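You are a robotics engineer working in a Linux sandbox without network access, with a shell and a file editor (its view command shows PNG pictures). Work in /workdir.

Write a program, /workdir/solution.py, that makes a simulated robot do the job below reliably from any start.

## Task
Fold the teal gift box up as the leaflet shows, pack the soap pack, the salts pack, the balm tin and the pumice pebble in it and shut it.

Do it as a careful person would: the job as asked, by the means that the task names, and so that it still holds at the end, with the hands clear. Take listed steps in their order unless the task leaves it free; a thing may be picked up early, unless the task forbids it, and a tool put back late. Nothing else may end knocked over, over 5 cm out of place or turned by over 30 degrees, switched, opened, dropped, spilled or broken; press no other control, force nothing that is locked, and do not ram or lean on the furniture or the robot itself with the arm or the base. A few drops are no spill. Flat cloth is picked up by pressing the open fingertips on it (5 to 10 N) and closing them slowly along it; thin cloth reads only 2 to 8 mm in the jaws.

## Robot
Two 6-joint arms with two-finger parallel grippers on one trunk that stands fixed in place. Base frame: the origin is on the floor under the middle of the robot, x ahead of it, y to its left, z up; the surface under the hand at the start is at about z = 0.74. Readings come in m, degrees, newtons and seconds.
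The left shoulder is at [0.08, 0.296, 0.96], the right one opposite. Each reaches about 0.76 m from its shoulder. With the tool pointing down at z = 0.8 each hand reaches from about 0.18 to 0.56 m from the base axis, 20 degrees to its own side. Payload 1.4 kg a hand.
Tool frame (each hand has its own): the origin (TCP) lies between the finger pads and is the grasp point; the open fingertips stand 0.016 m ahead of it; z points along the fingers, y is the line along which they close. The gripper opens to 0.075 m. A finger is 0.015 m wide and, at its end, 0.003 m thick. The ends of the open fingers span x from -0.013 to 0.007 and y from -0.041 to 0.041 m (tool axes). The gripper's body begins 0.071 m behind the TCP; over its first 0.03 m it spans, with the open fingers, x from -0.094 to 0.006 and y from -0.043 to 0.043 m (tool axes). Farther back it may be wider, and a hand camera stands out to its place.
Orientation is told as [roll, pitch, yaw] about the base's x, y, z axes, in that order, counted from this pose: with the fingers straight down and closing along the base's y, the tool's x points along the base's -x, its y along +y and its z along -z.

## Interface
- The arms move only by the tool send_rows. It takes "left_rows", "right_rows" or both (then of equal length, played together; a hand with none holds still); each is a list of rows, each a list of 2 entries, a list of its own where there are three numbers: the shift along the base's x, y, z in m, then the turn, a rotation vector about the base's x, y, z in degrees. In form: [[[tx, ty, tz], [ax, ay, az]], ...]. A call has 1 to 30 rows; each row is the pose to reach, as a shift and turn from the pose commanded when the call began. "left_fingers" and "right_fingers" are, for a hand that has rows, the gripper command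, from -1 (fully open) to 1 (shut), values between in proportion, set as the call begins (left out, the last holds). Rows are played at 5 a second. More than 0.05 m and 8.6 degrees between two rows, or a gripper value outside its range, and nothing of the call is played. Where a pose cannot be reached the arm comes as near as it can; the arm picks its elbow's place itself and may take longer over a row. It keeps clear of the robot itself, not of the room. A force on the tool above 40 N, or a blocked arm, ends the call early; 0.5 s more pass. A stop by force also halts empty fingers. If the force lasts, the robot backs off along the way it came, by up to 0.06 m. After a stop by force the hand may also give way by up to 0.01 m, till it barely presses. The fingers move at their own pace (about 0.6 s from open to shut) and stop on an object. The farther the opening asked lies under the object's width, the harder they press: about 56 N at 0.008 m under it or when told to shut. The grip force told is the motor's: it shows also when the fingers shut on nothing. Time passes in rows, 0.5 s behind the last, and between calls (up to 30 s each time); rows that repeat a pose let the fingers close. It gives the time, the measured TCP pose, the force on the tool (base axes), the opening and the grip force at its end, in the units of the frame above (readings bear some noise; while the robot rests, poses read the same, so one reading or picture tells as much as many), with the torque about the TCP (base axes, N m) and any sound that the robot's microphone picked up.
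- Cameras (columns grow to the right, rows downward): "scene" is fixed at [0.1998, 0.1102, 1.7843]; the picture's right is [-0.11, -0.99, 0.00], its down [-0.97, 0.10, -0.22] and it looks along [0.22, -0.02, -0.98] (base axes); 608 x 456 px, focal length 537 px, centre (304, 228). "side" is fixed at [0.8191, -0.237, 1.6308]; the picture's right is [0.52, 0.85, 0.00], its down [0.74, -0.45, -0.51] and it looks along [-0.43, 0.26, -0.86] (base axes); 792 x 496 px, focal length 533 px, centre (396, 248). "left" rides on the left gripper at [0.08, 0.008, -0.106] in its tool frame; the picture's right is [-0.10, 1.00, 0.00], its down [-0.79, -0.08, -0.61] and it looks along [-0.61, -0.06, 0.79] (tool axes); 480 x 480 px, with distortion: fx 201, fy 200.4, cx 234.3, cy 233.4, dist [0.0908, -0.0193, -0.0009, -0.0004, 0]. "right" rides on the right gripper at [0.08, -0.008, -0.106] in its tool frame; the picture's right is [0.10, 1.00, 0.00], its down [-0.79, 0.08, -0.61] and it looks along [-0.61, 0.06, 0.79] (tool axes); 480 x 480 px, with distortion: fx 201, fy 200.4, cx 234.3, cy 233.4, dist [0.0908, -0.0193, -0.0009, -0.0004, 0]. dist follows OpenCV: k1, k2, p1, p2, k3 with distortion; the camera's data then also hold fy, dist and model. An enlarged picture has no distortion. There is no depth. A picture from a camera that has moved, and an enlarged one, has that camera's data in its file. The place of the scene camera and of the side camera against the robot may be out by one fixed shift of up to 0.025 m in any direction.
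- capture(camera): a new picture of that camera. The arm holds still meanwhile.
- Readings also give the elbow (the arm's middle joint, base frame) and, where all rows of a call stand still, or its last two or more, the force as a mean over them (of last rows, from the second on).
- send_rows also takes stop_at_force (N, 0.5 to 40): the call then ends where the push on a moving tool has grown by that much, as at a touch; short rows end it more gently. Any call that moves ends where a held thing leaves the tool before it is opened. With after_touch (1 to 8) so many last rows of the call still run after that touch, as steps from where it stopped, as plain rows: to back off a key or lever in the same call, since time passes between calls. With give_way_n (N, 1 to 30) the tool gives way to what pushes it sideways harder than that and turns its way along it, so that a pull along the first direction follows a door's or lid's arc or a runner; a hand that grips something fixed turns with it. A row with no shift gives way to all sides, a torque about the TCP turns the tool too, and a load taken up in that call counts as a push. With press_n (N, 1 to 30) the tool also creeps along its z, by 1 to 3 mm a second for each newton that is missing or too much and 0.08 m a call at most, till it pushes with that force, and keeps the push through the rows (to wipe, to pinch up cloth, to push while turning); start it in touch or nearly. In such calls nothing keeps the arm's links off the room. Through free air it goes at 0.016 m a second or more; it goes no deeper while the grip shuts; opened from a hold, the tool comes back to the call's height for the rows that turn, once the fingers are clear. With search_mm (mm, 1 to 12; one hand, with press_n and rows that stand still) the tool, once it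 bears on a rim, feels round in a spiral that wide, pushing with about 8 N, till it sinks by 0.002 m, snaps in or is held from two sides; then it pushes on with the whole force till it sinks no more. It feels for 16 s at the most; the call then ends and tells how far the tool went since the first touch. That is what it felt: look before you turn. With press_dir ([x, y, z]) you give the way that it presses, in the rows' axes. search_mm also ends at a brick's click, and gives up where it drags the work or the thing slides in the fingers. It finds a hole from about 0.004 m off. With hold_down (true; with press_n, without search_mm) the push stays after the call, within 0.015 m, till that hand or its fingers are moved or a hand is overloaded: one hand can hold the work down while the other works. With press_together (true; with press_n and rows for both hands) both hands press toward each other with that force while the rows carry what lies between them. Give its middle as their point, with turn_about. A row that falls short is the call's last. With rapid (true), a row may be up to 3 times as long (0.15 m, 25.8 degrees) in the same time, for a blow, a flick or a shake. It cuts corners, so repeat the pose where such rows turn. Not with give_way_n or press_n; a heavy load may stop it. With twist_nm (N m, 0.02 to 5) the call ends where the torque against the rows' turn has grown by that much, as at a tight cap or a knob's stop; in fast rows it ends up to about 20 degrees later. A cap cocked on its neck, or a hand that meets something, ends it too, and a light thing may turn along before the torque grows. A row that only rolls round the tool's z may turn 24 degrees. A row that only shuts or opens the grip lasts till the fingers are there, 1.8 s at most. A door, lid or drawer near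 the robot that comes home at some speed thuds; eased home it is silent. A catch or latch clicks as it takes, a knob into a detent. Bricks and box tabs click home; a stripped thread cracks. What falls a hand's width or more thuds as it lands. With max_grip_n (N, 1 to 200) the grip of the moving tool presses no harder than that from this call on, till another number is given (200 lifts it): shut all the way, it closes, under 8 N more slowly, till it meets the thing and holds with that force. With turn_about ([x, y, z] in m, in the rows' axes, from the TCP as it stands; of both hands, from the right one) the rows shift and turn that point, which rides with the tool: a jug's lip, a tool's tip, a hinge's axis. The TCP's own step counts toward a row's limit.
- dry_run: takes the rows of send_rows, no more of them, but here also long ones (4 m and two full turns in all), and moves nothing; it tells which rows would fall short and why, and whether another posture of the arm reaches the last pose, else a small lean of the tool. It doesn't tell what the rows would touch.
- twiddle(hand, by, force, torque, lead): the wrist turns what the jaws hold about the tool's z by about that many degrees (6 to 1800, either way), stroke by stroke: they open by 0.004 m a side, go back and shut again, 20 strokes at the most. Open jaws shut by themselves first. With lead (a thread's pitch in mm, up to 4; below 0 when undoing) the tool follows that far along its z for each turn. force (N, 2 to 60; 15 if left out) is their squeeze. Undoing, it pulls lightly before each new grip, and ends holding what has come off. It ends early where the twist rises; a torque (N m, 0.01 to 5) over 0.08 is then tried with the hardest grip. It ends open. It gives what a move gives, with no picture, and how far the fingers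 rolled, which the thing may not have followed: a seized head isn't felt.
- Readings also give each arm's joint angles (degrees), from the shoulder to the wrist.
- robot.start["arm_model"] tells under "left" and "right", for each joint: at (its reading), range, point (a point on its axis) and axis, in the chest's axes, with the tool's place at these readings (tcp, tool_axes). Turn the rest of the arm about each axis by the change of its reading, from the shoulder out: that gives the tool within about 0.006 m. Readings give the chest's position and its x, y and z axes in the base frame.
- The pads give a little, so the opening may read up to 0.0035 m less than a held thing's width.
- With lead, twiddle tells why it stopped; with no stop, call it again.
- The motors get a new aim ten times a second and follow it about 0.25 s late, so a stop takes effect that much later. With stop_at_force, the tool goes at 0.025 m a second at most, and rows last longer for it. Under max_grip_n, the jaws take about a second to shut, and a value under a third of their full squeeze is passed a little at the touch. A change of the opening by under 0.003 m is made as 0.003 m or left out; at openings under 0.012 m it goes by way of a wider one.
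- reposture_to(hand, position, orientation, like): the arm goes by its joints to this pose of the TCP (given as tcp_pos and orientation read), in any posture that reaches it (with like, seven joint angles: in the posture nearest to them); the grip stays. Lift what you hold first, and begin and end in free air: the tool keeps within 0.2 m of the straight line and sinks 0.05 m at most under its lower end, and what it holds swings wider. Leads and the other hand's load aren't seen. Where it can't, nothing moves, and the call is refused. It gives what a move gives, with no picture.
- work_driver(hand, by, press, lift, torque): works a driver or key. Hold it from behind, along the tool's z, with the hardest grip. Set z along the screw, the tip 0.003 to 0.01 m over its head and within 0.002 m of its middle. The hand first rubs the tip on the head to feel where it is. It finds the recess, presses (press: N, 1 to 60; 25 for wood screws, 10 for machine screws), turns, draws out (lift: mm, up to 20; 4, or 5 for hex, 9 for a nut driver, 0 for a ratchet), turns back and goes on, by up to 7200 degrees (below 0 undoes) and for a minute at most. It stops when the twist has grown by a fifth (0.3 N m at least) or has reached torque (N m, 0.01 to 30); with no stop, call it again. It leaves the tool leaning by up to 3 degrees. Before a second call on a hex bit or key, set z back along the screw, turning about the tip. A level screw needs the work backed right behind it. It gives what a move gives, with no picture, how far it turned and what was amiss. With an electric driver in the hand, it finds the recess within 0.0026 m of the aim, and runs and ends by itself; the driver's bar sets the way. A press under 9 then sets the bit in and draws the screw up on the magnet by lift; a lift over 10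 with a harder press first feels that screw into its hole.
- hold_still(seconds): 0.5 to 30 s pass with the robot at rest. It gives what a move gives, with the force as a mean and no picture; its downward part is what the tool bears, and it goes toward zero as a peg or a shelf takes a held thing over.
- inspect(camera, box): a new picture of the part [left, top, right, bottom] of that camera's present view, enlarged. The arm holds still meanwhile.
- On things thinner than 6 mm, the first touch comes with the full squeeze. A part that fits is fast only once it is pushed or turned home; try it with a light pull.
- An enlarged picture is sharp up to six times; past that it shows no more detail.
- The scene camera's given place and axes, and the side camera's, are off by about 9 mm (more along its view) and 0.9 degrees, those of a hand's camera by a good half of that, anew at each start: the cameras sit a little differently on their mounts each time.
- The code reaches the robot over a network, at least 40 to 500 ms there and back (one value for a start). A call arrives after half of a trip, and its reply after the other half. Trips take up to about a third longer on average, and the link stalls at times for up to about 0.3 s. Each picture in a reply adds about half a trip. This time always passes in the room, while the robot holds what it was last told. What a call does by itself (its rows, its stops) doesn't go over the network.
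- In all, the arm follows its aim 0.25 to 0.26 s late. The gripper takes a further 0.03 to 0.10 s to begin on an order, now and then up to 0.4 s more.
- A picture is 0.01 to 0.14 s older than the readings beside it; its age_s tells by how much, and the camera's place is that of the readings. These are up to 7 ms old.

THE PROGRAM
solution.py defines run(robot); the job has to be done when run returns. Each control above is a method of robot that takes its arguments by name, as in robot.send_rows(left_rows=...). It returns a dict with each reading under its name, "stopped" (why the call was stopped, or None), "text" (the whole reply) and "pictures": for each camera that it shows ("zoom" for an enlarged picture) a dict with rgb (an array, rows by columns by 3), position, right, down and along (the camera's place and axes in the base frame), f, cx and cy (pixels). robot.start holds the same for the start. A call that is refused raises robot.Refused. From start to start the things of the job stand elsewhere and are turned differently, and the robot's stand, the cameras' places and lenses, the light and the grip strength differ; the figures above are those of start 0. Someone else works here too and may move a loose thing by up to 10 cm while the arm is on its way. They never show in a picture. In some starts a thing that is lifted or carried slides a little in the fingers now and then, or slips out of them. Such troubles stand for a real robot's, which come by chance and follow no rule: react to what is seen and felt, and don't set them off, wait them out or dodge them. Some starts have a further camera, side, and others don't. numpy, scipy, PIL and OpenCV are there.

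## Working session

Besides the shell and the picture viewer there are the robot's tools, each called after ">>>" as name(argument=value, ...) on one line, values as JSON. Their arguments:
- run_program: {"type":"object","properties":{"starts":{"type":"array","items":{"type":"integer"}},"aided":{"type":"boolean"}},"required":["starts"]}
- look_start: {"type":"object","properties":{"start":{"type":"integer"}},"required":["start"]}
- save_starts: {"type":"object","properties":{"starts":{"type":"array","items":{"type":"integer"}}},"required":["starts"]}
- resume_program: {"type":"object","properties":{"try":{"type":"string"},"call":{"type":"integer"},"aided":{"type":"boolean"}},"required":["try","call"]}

Start 0 reads:
clock: 0.0
left_tcp_pos: [0.3176, 0.2368, 0.9492]
left_orientation: [0.1, -0.2, -0.4]
left_contact_force: [-1.2, 0.2, -0.4]
left_moment: [0.0, -0.01, -0.01]
left_gripper_width: 0.0749
left_gripper_force: 0.1
left_joint angles: [12.0, 8.1, 0.0, 102.8, 68.9, 90.2, 11.5]
left_elbow: [0.1159, 0.288, 1.2209]
right_tcp_pos: [0.314, -0.1067, 0.9509]
right_orientation: [0.5, 0.2, 0.9]
right_contact_force: [0.0, 0.5, 0.7]
right_moment: [-0.01, 0.01, 0.04]
right_gripper_width: 0.0749
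right_gripper_force: 0.1
right_joint angles: [32.8, 18.4, 0.0, 89.7, 71.7, 89.4, 32.0]
right_elbow: [0.1469, -0.2439, 1.21]
chest position: [0.0, 0.0002, 0.9601]
chest axes: [[1.0, 0.0, 0.0], [0.0, 1.0, 0.0], [0.0, 0.0, 1.0]]
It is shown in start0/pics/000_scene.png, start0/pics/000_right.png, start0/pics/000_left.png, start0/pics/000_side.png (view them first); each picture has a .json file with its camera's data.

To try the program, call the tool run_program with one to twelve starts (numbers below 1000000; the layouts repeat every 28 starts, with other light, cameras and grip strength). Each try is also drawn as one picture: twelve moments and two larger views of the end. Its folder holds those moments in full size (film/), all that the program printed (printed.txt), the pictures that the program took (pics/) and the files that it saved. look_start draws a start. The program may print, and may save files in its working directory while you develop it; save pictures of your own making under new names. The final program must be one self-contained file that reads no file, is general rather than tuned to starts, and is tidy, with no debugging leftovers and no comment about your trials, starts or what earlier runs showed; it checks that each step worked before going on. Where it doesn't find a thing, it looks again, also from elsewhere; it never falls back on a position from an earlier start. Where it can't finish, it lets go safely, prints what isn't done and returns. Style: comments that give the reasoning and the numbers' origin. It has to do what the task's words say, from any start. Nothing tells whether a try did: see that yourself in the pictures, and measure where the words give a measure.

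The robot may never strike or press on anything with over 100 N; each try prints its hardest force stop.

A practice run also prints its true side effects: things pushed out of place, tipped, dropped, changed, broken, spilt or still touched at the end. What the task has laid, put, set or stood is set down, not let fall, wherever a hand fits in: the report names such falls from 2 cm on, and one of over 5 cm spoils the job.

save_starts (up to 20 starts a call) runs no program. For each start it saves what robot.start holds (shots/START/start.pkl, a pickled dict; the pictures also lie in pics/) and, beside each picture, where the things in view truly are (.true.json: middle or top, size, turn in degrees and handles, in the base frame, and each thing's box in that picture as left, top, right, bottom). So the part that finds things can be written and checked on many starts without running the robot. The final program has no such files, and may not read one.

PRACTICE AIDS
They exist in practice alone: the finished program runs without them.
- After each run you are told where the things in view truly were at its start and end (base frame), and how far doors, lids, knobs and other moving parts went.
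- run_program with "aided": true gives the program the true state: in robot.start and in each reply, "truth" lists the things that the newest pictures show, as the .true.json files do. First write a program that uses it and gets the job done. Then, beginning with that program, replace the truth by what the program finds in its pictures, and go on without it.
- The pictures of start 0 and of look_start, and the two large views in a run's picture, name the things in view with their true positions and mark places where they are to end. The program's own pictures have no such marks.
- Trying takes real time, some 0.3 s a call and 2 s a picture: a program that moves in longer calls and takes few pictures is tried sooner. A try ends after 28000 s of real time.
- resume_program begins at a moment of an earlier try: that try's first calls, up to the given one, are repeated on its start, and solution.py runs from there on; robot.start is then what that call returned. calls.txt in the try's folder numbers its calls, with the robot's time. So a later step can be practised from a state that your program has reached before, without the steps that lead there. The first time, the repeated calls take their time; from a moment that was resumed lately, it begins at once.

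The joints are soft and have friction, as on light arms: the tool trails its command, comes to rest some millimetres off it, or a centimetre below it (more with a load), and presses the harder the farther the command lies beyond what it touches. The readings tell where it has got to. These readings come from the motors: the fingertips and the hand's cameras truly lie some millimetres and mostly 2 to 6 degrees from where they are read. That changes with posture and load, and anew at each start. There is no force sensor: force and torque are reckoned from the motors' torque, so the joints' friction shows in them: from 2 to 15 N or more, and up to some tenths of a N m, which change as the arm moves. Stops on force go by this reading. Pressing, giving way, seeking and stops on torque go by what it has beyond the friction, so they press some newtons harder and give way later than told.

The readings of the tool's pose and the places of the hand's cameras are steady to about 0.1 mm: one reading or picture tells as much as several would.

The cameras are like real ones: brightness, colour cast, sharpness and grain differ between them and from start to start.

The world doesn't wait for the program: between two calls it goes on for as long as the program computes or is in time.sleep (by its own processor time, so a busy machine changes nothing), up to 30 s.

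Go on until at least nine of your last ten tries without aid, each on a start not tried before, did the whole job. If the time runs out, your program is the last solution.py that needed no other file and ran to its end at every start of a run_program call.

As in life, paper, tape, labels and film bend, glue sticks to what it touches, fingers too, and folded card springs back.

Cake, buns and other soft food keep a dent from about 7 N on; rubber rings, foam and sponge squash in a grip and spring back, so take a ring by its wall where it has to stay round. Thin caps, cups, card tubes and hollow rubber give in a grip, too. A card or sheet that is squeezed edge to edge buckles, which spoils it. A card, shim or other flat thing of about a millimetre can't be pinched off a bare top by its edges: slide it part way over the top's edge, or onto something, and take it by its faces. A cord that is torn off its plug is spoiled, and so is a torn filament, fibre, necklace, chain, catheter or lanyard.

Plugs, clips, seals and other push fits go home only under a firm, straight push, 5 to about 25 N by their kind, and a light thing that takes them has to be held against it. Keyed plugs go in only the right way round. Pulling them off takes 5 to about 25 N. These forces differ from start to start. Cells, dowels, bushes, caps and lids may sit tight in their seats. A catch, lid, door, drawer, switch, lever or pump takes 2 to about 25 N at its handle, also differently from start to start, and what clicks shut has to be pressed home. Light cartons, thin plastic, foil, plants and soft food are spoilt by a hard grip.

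```bash
cd /workdir; ls -laR . | head -50; nproc; free -g; python3 -c "import sys,cv2,numpy,scipy;print(sys.version,cv2.__version__,numpy.__version__,scipy.__version__)"; pip list 2>/dev/null
```

```text
.:
total 16
drwxr-xr-x  4 agent agent 4096 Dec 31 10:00 .
drwxr-xr-x 22 root  root  4096 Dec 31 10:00 ..
drwxr-xr-x  2 agent agent 4096 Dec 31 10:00 pics
drwxr-xr-x  3 agent agent 4096 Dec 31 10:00 start0

./pics:
total 8
drwxr-xr-x 2 agent agent 4096 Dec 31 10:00 .
drwxr-xr-x 4 agent agent 4096 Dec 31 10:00 ..

./start0:
total 12
drwxr-xr-x 3 agent agent 4096 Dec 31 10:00 .
drwxr-xr-x 4 agent agent 4096 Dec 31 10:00 ..
drwxr-xr-x 2 agent agent 4096 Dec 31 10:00 pics

./start0/pics:
total 1624
drwxr-xr-x 2 agent agent   4096 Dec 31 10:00 .
drwxr-xr-x 3 agent agent   4096 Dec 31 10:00 ..
-rw-r--r-- 1 agent agent    279 Jan  1  1970 000_left.json
-rw-r--r-- 1 agent agent 316107 Jan  1  1970 000_left.png
-rw-r--r-- 1 agent agent    278 Jan  1  1970 000_right.json
-rw-r--r-- 1 agent agent 346627 Jan  1  1970 000_right.png
-rw-r--r-- 1 agent agent    199 Jan  1  1970 000_scene.json
-rw-r--r-- 1 agent agent 407620 Jan  1  1970 000_scene.png
-rw-r--r-- 1 agent agent    197 Jan  1  1970 000_side.json
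-rw-r--r-- 1 agent agent 559529 Jan  1  1970 000_side.png
2
               total        used        free      shared  buff/cache   available
Mem:               3           0           3           0           0           3
Swap:              0           0           0
3.13.15 (main, Aug  5 2026, 12:25:43) [GCC 15.3.0] 4.12.0 2.3.5 1.16.1
```

View /workdir/start0/pics/000_scene.png

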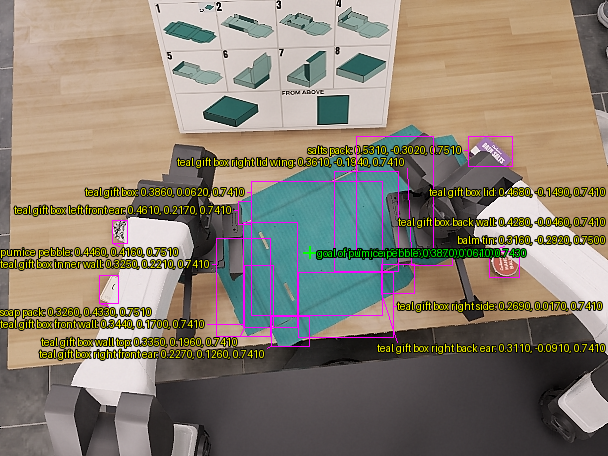

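View /workdir/start0/pics/000_side.png

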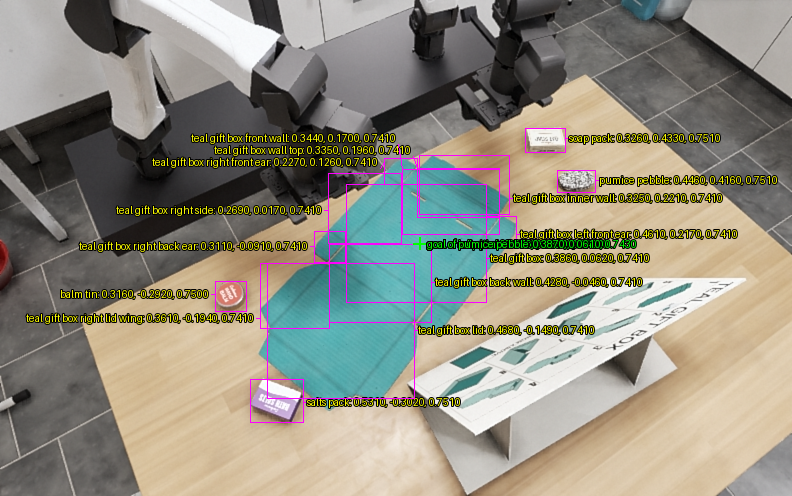

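View /workdir/start0/pics/000_left.png

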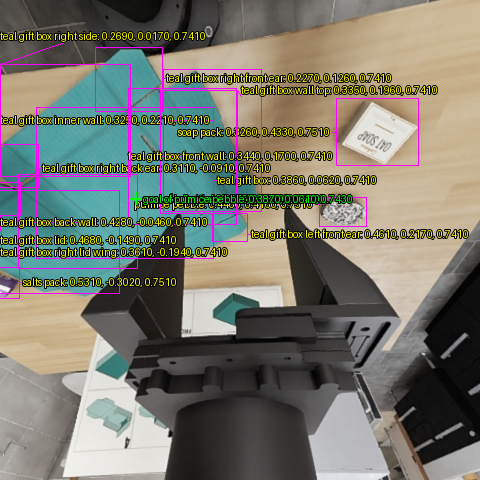

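View /workdir/start0/pics/000_right.png

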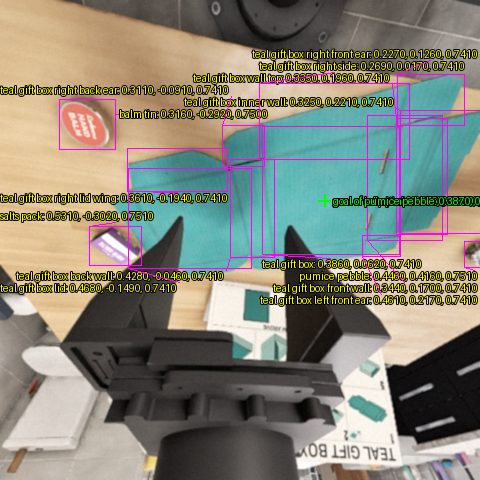

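>>> save_starts(starts=[0,1,2,3,4,5,6,7,8,9,10,11,12,13,14,15,16,17,18,19])

```text
shots/0: start.pkl, pics/000_scene.true.json, pics/000_right.true.json, pics/000_left.true.json, pics/000_side.true.json
shots/1: start.pkl, pics/000_scene.true.json, pics/000_right.true.json, pics/000_left.true.json, pics/000_side.true.json
shots/2: start.pkl, pics/000_scene.true.json, pics/000_right.true.json, pics/000_left.true.json, pics/000_side.true.json
shots/3: start.pkl, pics/000_scene.true.json, pics/000_right.true.json, pics/000_left.true.json, pics/000_side.true.json
shots/4: start.pkl, pics/000_scene.true.json, pics/000_right.true.json, pics/000_left.true.json, pics/000_side.true.json
shots/5: start.pkl, pics/000_scene.true.json, pics/000_right.true.json, pics/000_left.true.json, pics/000_side.true.json
shots/6: start.pkl, pics/000_scene.true.json, pics/000_right.true.json, pics/000_left.true.json, pics/000_side.true.json
shots/7: start.pkl, pics/000_scene.true.json, pics/000_right.true.json, pics/000_left.true.json, pics/000_side.true.json
shots/8: start.pkl, pics/000_scene.true.json, pics/000_right.true.json, pics/000_left.true.json, pics/000_side.true.json
shots/9: start.pkl, pics/000_scene.true.json, pics/000_right.true.json, pics/000_left.true.json, pics/000_side.true.json
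shots/10: start.pkl, pics/000_scene.true.json, pics/000_right.true.json, pics/000_left.true.json, pics/000_side.true.json
shots/11: start.pkl, pics/000_scene.true.json, pics/000_right.true.json, pics/000_left.true.json, pics/000_side.true.json
shots/12: start.pkl, pics/000_scene.true.json, pics/000_right.true.json, pics/000_left.true.json, pics/000_side.true.json
shots/13: start.pkl, pics/000_scene.true.json, pics/000_right.true.json, pics/000_left.true.json, pics/000_side.true.json
shots/14: start.pkl, pics/000_scene.true.json, pics/000_right.true.json, pics/000_left.true.json, pics/000_side.true.json
shots/15: start.pkl, pics/000_scene.true.json, pics/000_right.true.json, pics/000_left.true.json, pics/000_side.true.json
shots/16: start.pkl, pics/000_scene.true.json, pics/000_right.true.json, pics/000_left.true.json, pics/000_side.true.json
shots/17: start.pkl, pics/000_scene.true.json, pics/000_right.true.json, pics/000_left.true.json, pics/000_side.true.json
shots/18: start.pkl, pics/000_scene.true.json, pics/000_right.true.json, pics/000_left.true.json, pics/000_side.true.json
shots/19: start.pkl, pics/000_scene.true.json, pics/000_right.true.json, pics/000_left.true.json, pics/000_side.true.json
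```

```bash
cd /workdir; cat start0/pics/*.json; ls shots shots/0 shots/0/pics; cat shots/0/pics/*scene.true.json; python3 -m pip list 2>/dev/null; which gcc g++ cc; python3 -c "import matplotlib" ; python3 -c "import mujoco"
```

```text
{"position": [0.2367, 0.2458, 1.0545], "right": [0.1062, 0.9944, 0.0039], "down": [0.7834, -0.0861, 0.6155], "along": [0.6123, -0.0623, -0.7882], "f": 201.0, "cx": 234.3, "cy": 233.4, "fy": 200.4, "dist": [0.0908, -0.0193, -0.0009, -0.0004, 0], "model": "radial", "age_s": 0.048}{"position": [0.2346, -0.1162, 1.0575], "right": [-0.111, 0.9938, 0.0103], "down": [0.7873, 0.0816, 0.6112], "along": [0.6065, 0.0761, -0.7914], "f": 201.0, "cx": 234.3, "cy": 233.4, "fy": 200.4, "dist": [0.0908, -0.0193, -0.0009, -0.0004, 0], "model": "radial", "age_s": 0.023}{"position": [0.1998, 0.1102, 1.7843], "right": [-0.1067, -0.9943, 0.0], "down": [-0.9697, 0.1041, -0.2211], "along": [0.2198, -0.0236, -0.9753], "f": 537.4, "cx": 304.0, "cy": 228.0, "age_s": 0.033}{"position": [0.8191, -0.237, 1.6308], "right": [0.5198, 0.8543, 0.0], "down": [0.7356, -0.4476, -0.5084], "along": [-0.4343, 0.2643, -0.8611], "f": 533.4, "cx": 396.0, "cy": 248.0, "age_s": 0.034}shots:
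0
1
10
11
12
13
14
15
16
17
18
19
2
3
4
5
6
7
8
9

shots/0:
pics
start.pkl

shots/0/pics:
000_left.json
000_left.png
000_left.true.json
000_right.json
000_right.png
000_right.true.json
000_scene.json
000_scene.png
000_scene.true.json
000_side.json
000_side.png
000_side.true.json
{"time_s": 0.0, "things": [{"name": "teal gift box", "centre": [0.386, 0.062, 0.741], "size": [0.203, 0.183, 0.003], "yaw": -159.0, "tilt": 0, "foot_top_z": [0.74, 0.743], "box": [251, 181, 382, 315]}, {"name": "soap pack", "centre": [0.326, 0.433, 0.751], "size": [0.075, 0.05, 0.022], "yaw": -120.0, "tilt": 0, "foot_top_z": [0.74, 0.762], "box": [99, 275, 118, 303]}, {"name": "teal gift box inside", "top": [0.387, 0.061, 0.743], "size": [0.176, 0.146], "yaw": -159.0}, {"name": "salts pack", "centre": [0.531, -0.302, 0.751], "size": [0.07, 0.046, 0.022], "yaw": -141.0, "tilt": 0, "foot_top_z": [0.74, 0.762], "box": [468, 136, 512, 166]}, {"name": "balm tin", "centre": [0.316, -0.292, 0.75], "size": [0.052, 0.052, 0.021], "yaw": 1.0, "tilt": 0, "foot_top_z": [0.74, 0.761], "box": [489, 251, 519, 277]}, {"name": "pumice pebble", "centre": [0.446, 0.416, 0.751], "size": [0.074, 0.044, 0.022], "yaw": 67.0, "tilt": 0, "foot_top_z": [0.74, 0.762], "box": [112, 220, 127, 243]}, {"name": "teal gift box inner wall", "centre": [0.325, 0.221, 0.741], "handles": [[0.319, 0.235, 0.741]], "moves": "turns", "axis": [0.93, 0.36, 0.0], "pivot": [0.333, 0.199, 0.741], "now": 0.0, "shut_open": [90.0, 0.0], "box": [216, 238, 270, 336]}, {"name": "teal gift box right back ear", "centre": [0.311, -0.091, 0.741], "handles": [[0.322, -0.108, 0.741]], "moves": "turns", "axis": [-0.93, -0.36, 0.0], "pivot": [0.3, -0.066, 0.741], "now": 0.0, "shut_open": [90.0, 0.0], "box": [381, 264, 414, 293]}, {"name": "teal gift box wall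 top", "centre": [0.335, 0.196, 0.741], "moves": "turns", "axis": [0.93, 0.36, 0.0], "pivot": [0.336, 0.192, 0.741], "now": -0.0, "shut_open": [90.0, 0.0], "box": [244, 265, 273, 327]}, {"name": "teal gift box front wall", "centre": [0.344, 0.17, 0.741], "moves": "turns", "axis": [0.93, 0.36, 0.0], "pivot": [0.353, 0.148, 0.741], "now": -0.0, "shut_open": [90.0, 0.0], "box": [243, 222, 297, 327]}, {"name": "teal gift box right lid wing", "centre": [0.361, -0.194, 0.741], "handles": [[0.352, -0.209, 0.741]], "moves": "turns", "axis": [-0.36, 0.93, 0.0], "pivot": [0.377, -0.184, 0.741], "now": 0.0, "shut_open": [90.0, 0.0], "box": [411, 252, 452, 265]}, {"name": "teal gift box back wall", "centre": [0.428, -0.046, 0.741], "moves": "turns", "axis": [-0.93, -0.36, 0.0], "pivot": [0.419, -0.023, 0.741], "now": -0.0, "shut_open": [90.0, 0.0], "box": [334, 171, 398, 271]}, {"name": "teal gift box right side", "centre": [0.269, 0.017, 0.741], "moves": "turns", "axis": [-0.36, 0.93, 0.0], "pivot": [0.291, 0.026, 0.741], "now": 0.0, "shut_open": [90.0, 0.0], "box": [298, 272, 393, 337]}, {"name": "teal gift box left front ear", "centre": [0.461, 0.217, 0.741], "handles": [[0.444, 0.235, 0.741]], "moves": "turns", "axis": [0.93, 0.36, 0.0], "pivot": [0.472, 0.19, 0.741], "now": -0.0, "shut_open": [90.0, 0.0], "box": [238, 201, 251, 224]}, {"name": "teal gift box right front ear", "centre": [0.227, 0.126, 0.741], "handles": [[0.223, 0.149, 0.741]], "moves": "turns", "axis": [0.93, 0.36, 0.0], "pivot": [0.237, 0.099, 0.741], "now": -0.0, "shut_open": [90.0, 0.0], "box": [271, 316, 309, 346]}, {"name": "teal gift box lid", "centre": [0.468, -0.149, 0.741], "moves": "turns", "axis": [-0.93, -0.36, 0.0], "pivot": [0.436, -0.068, 0.741], "now": 0.0, "shut_open": [90.0, 0.0], "box": [356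, 136, 433, 254]}]}which: no gcc in (/usr/local/sbin:/usr/local/bin:/usr/sbin:/usr/bin:/sbin:/bin)
which: no g++ in (/usr/local/sbin:/usr/local/bin:/usr/sbin:/usr/bin:/sbin:/bin)
which: no cc in (/usr/local/sbin:/usr/local/bin:/usr/sbin:/usr/bin:/sbin:/bin)
Traceback (most recent call last):
  File "<string>", line 1, in <module>
    import matplotlib
ModuleNotFoundError: No module named 'matplotlib'
```

>>> save_starts(starts=[20,21,22,23,24,25,26,27,28,29,30,31,32,33,34,35,36,37,38,39])

```text
shots/20: start.pkl, pics/000_scene.true.json, pics/000_right.true.json, pics/000_left.true.json, pics/000_side.true.json
shots/21: start.pkl, pics/000_scene.true.json, pics/000_right.true.json, pics/000_left.true.json, pics/000_side.true.json
shots/22: start.pkl, pics/000_scene.true.json, pics/000_right.true.json, pics/000_left.true.json, pics/000_side.true.json
shots/23: start.pkl, pics/000_scene.true.json, pics/000_right.true.json, pics/000_left.true.json, pics/000_side.true.json
shots/24: start.pkl, pics/000_scene.true.json, pics/000_right.true.json, pics/000_left.true.json, pics/000_side.true.json
shots/25: start.pkl, pics/000_scene.true.json, pics/000_right.true.json, pics/000_left.true.json, pics/000_side.true.json
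shots/26: start.pkl, pics/000_scene.true.json, pics/000_right.true.json, pics/000_left.true.json, pics/000_side.true.json
shots/27: start.pkl, pics/000_scene.true.json, pics/000_right.true.json, pics/000_left.true.json, pics/000_side.true.json
shots/28: start.pkl, pics/000_scene.true.json, pics/000_right.true.json, pics/000_left.true.json, pics/000_side.true.json
shots/29: start.pkl, pics/000_scene.true.json, pics/000_right.true.json, pics/000_left.true.json, pics/000_side.true.json
shots/30: start.pkl, pics/000_scene.true.json, pics/000_right.true.json, pics/000_left.true.json, pics/000_side.true.json
shots/31: start.pkl, pics/000_scene.true.json, pics/000_right.true.json, pics/000_left.true.json, pics/000_side.true.json
shots/32: start.pkl, pics/000_scene.true.json, pics/000_right.true.json, pics/000_left.true.json, pics/000_side.true.json
shots/33: start.pkl, pics/000_scene.true.json, pics/000_right.true.json, pics/000_left.true.json, pics/000_side.true.json
shots/34: start.pkl, pics/000_scene.true.json, pics/000_right.true.json, pics/000_left.true.json, pics/000_side.true.json
shots/35: start.pkl, pics/000_scene.true.json, pics/000_right.true.json, pics/000_left.true.json, pics/000_side.true.json
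shots/36: start.pkl, pics/000_scene.true.json, pics/000_right.true.json, pics/000_left.true.json, pics/000_side.true.json
shots/37: start.pkl, pics/000_scene.true.json, pics/000_right.true.json, pics/000_left.true.json, pics/000_side.true.json
shots/38: start.pkl, pics/000_scene.true.json, pics/000_right.true.json, pics/000_left.true.json, pics/000_side.true.json
shots/39: start.pkl, pics/000_scene.true.json, pics/000_right.true.json, pics/000_left.true.json, pics/000_side.true.json
```

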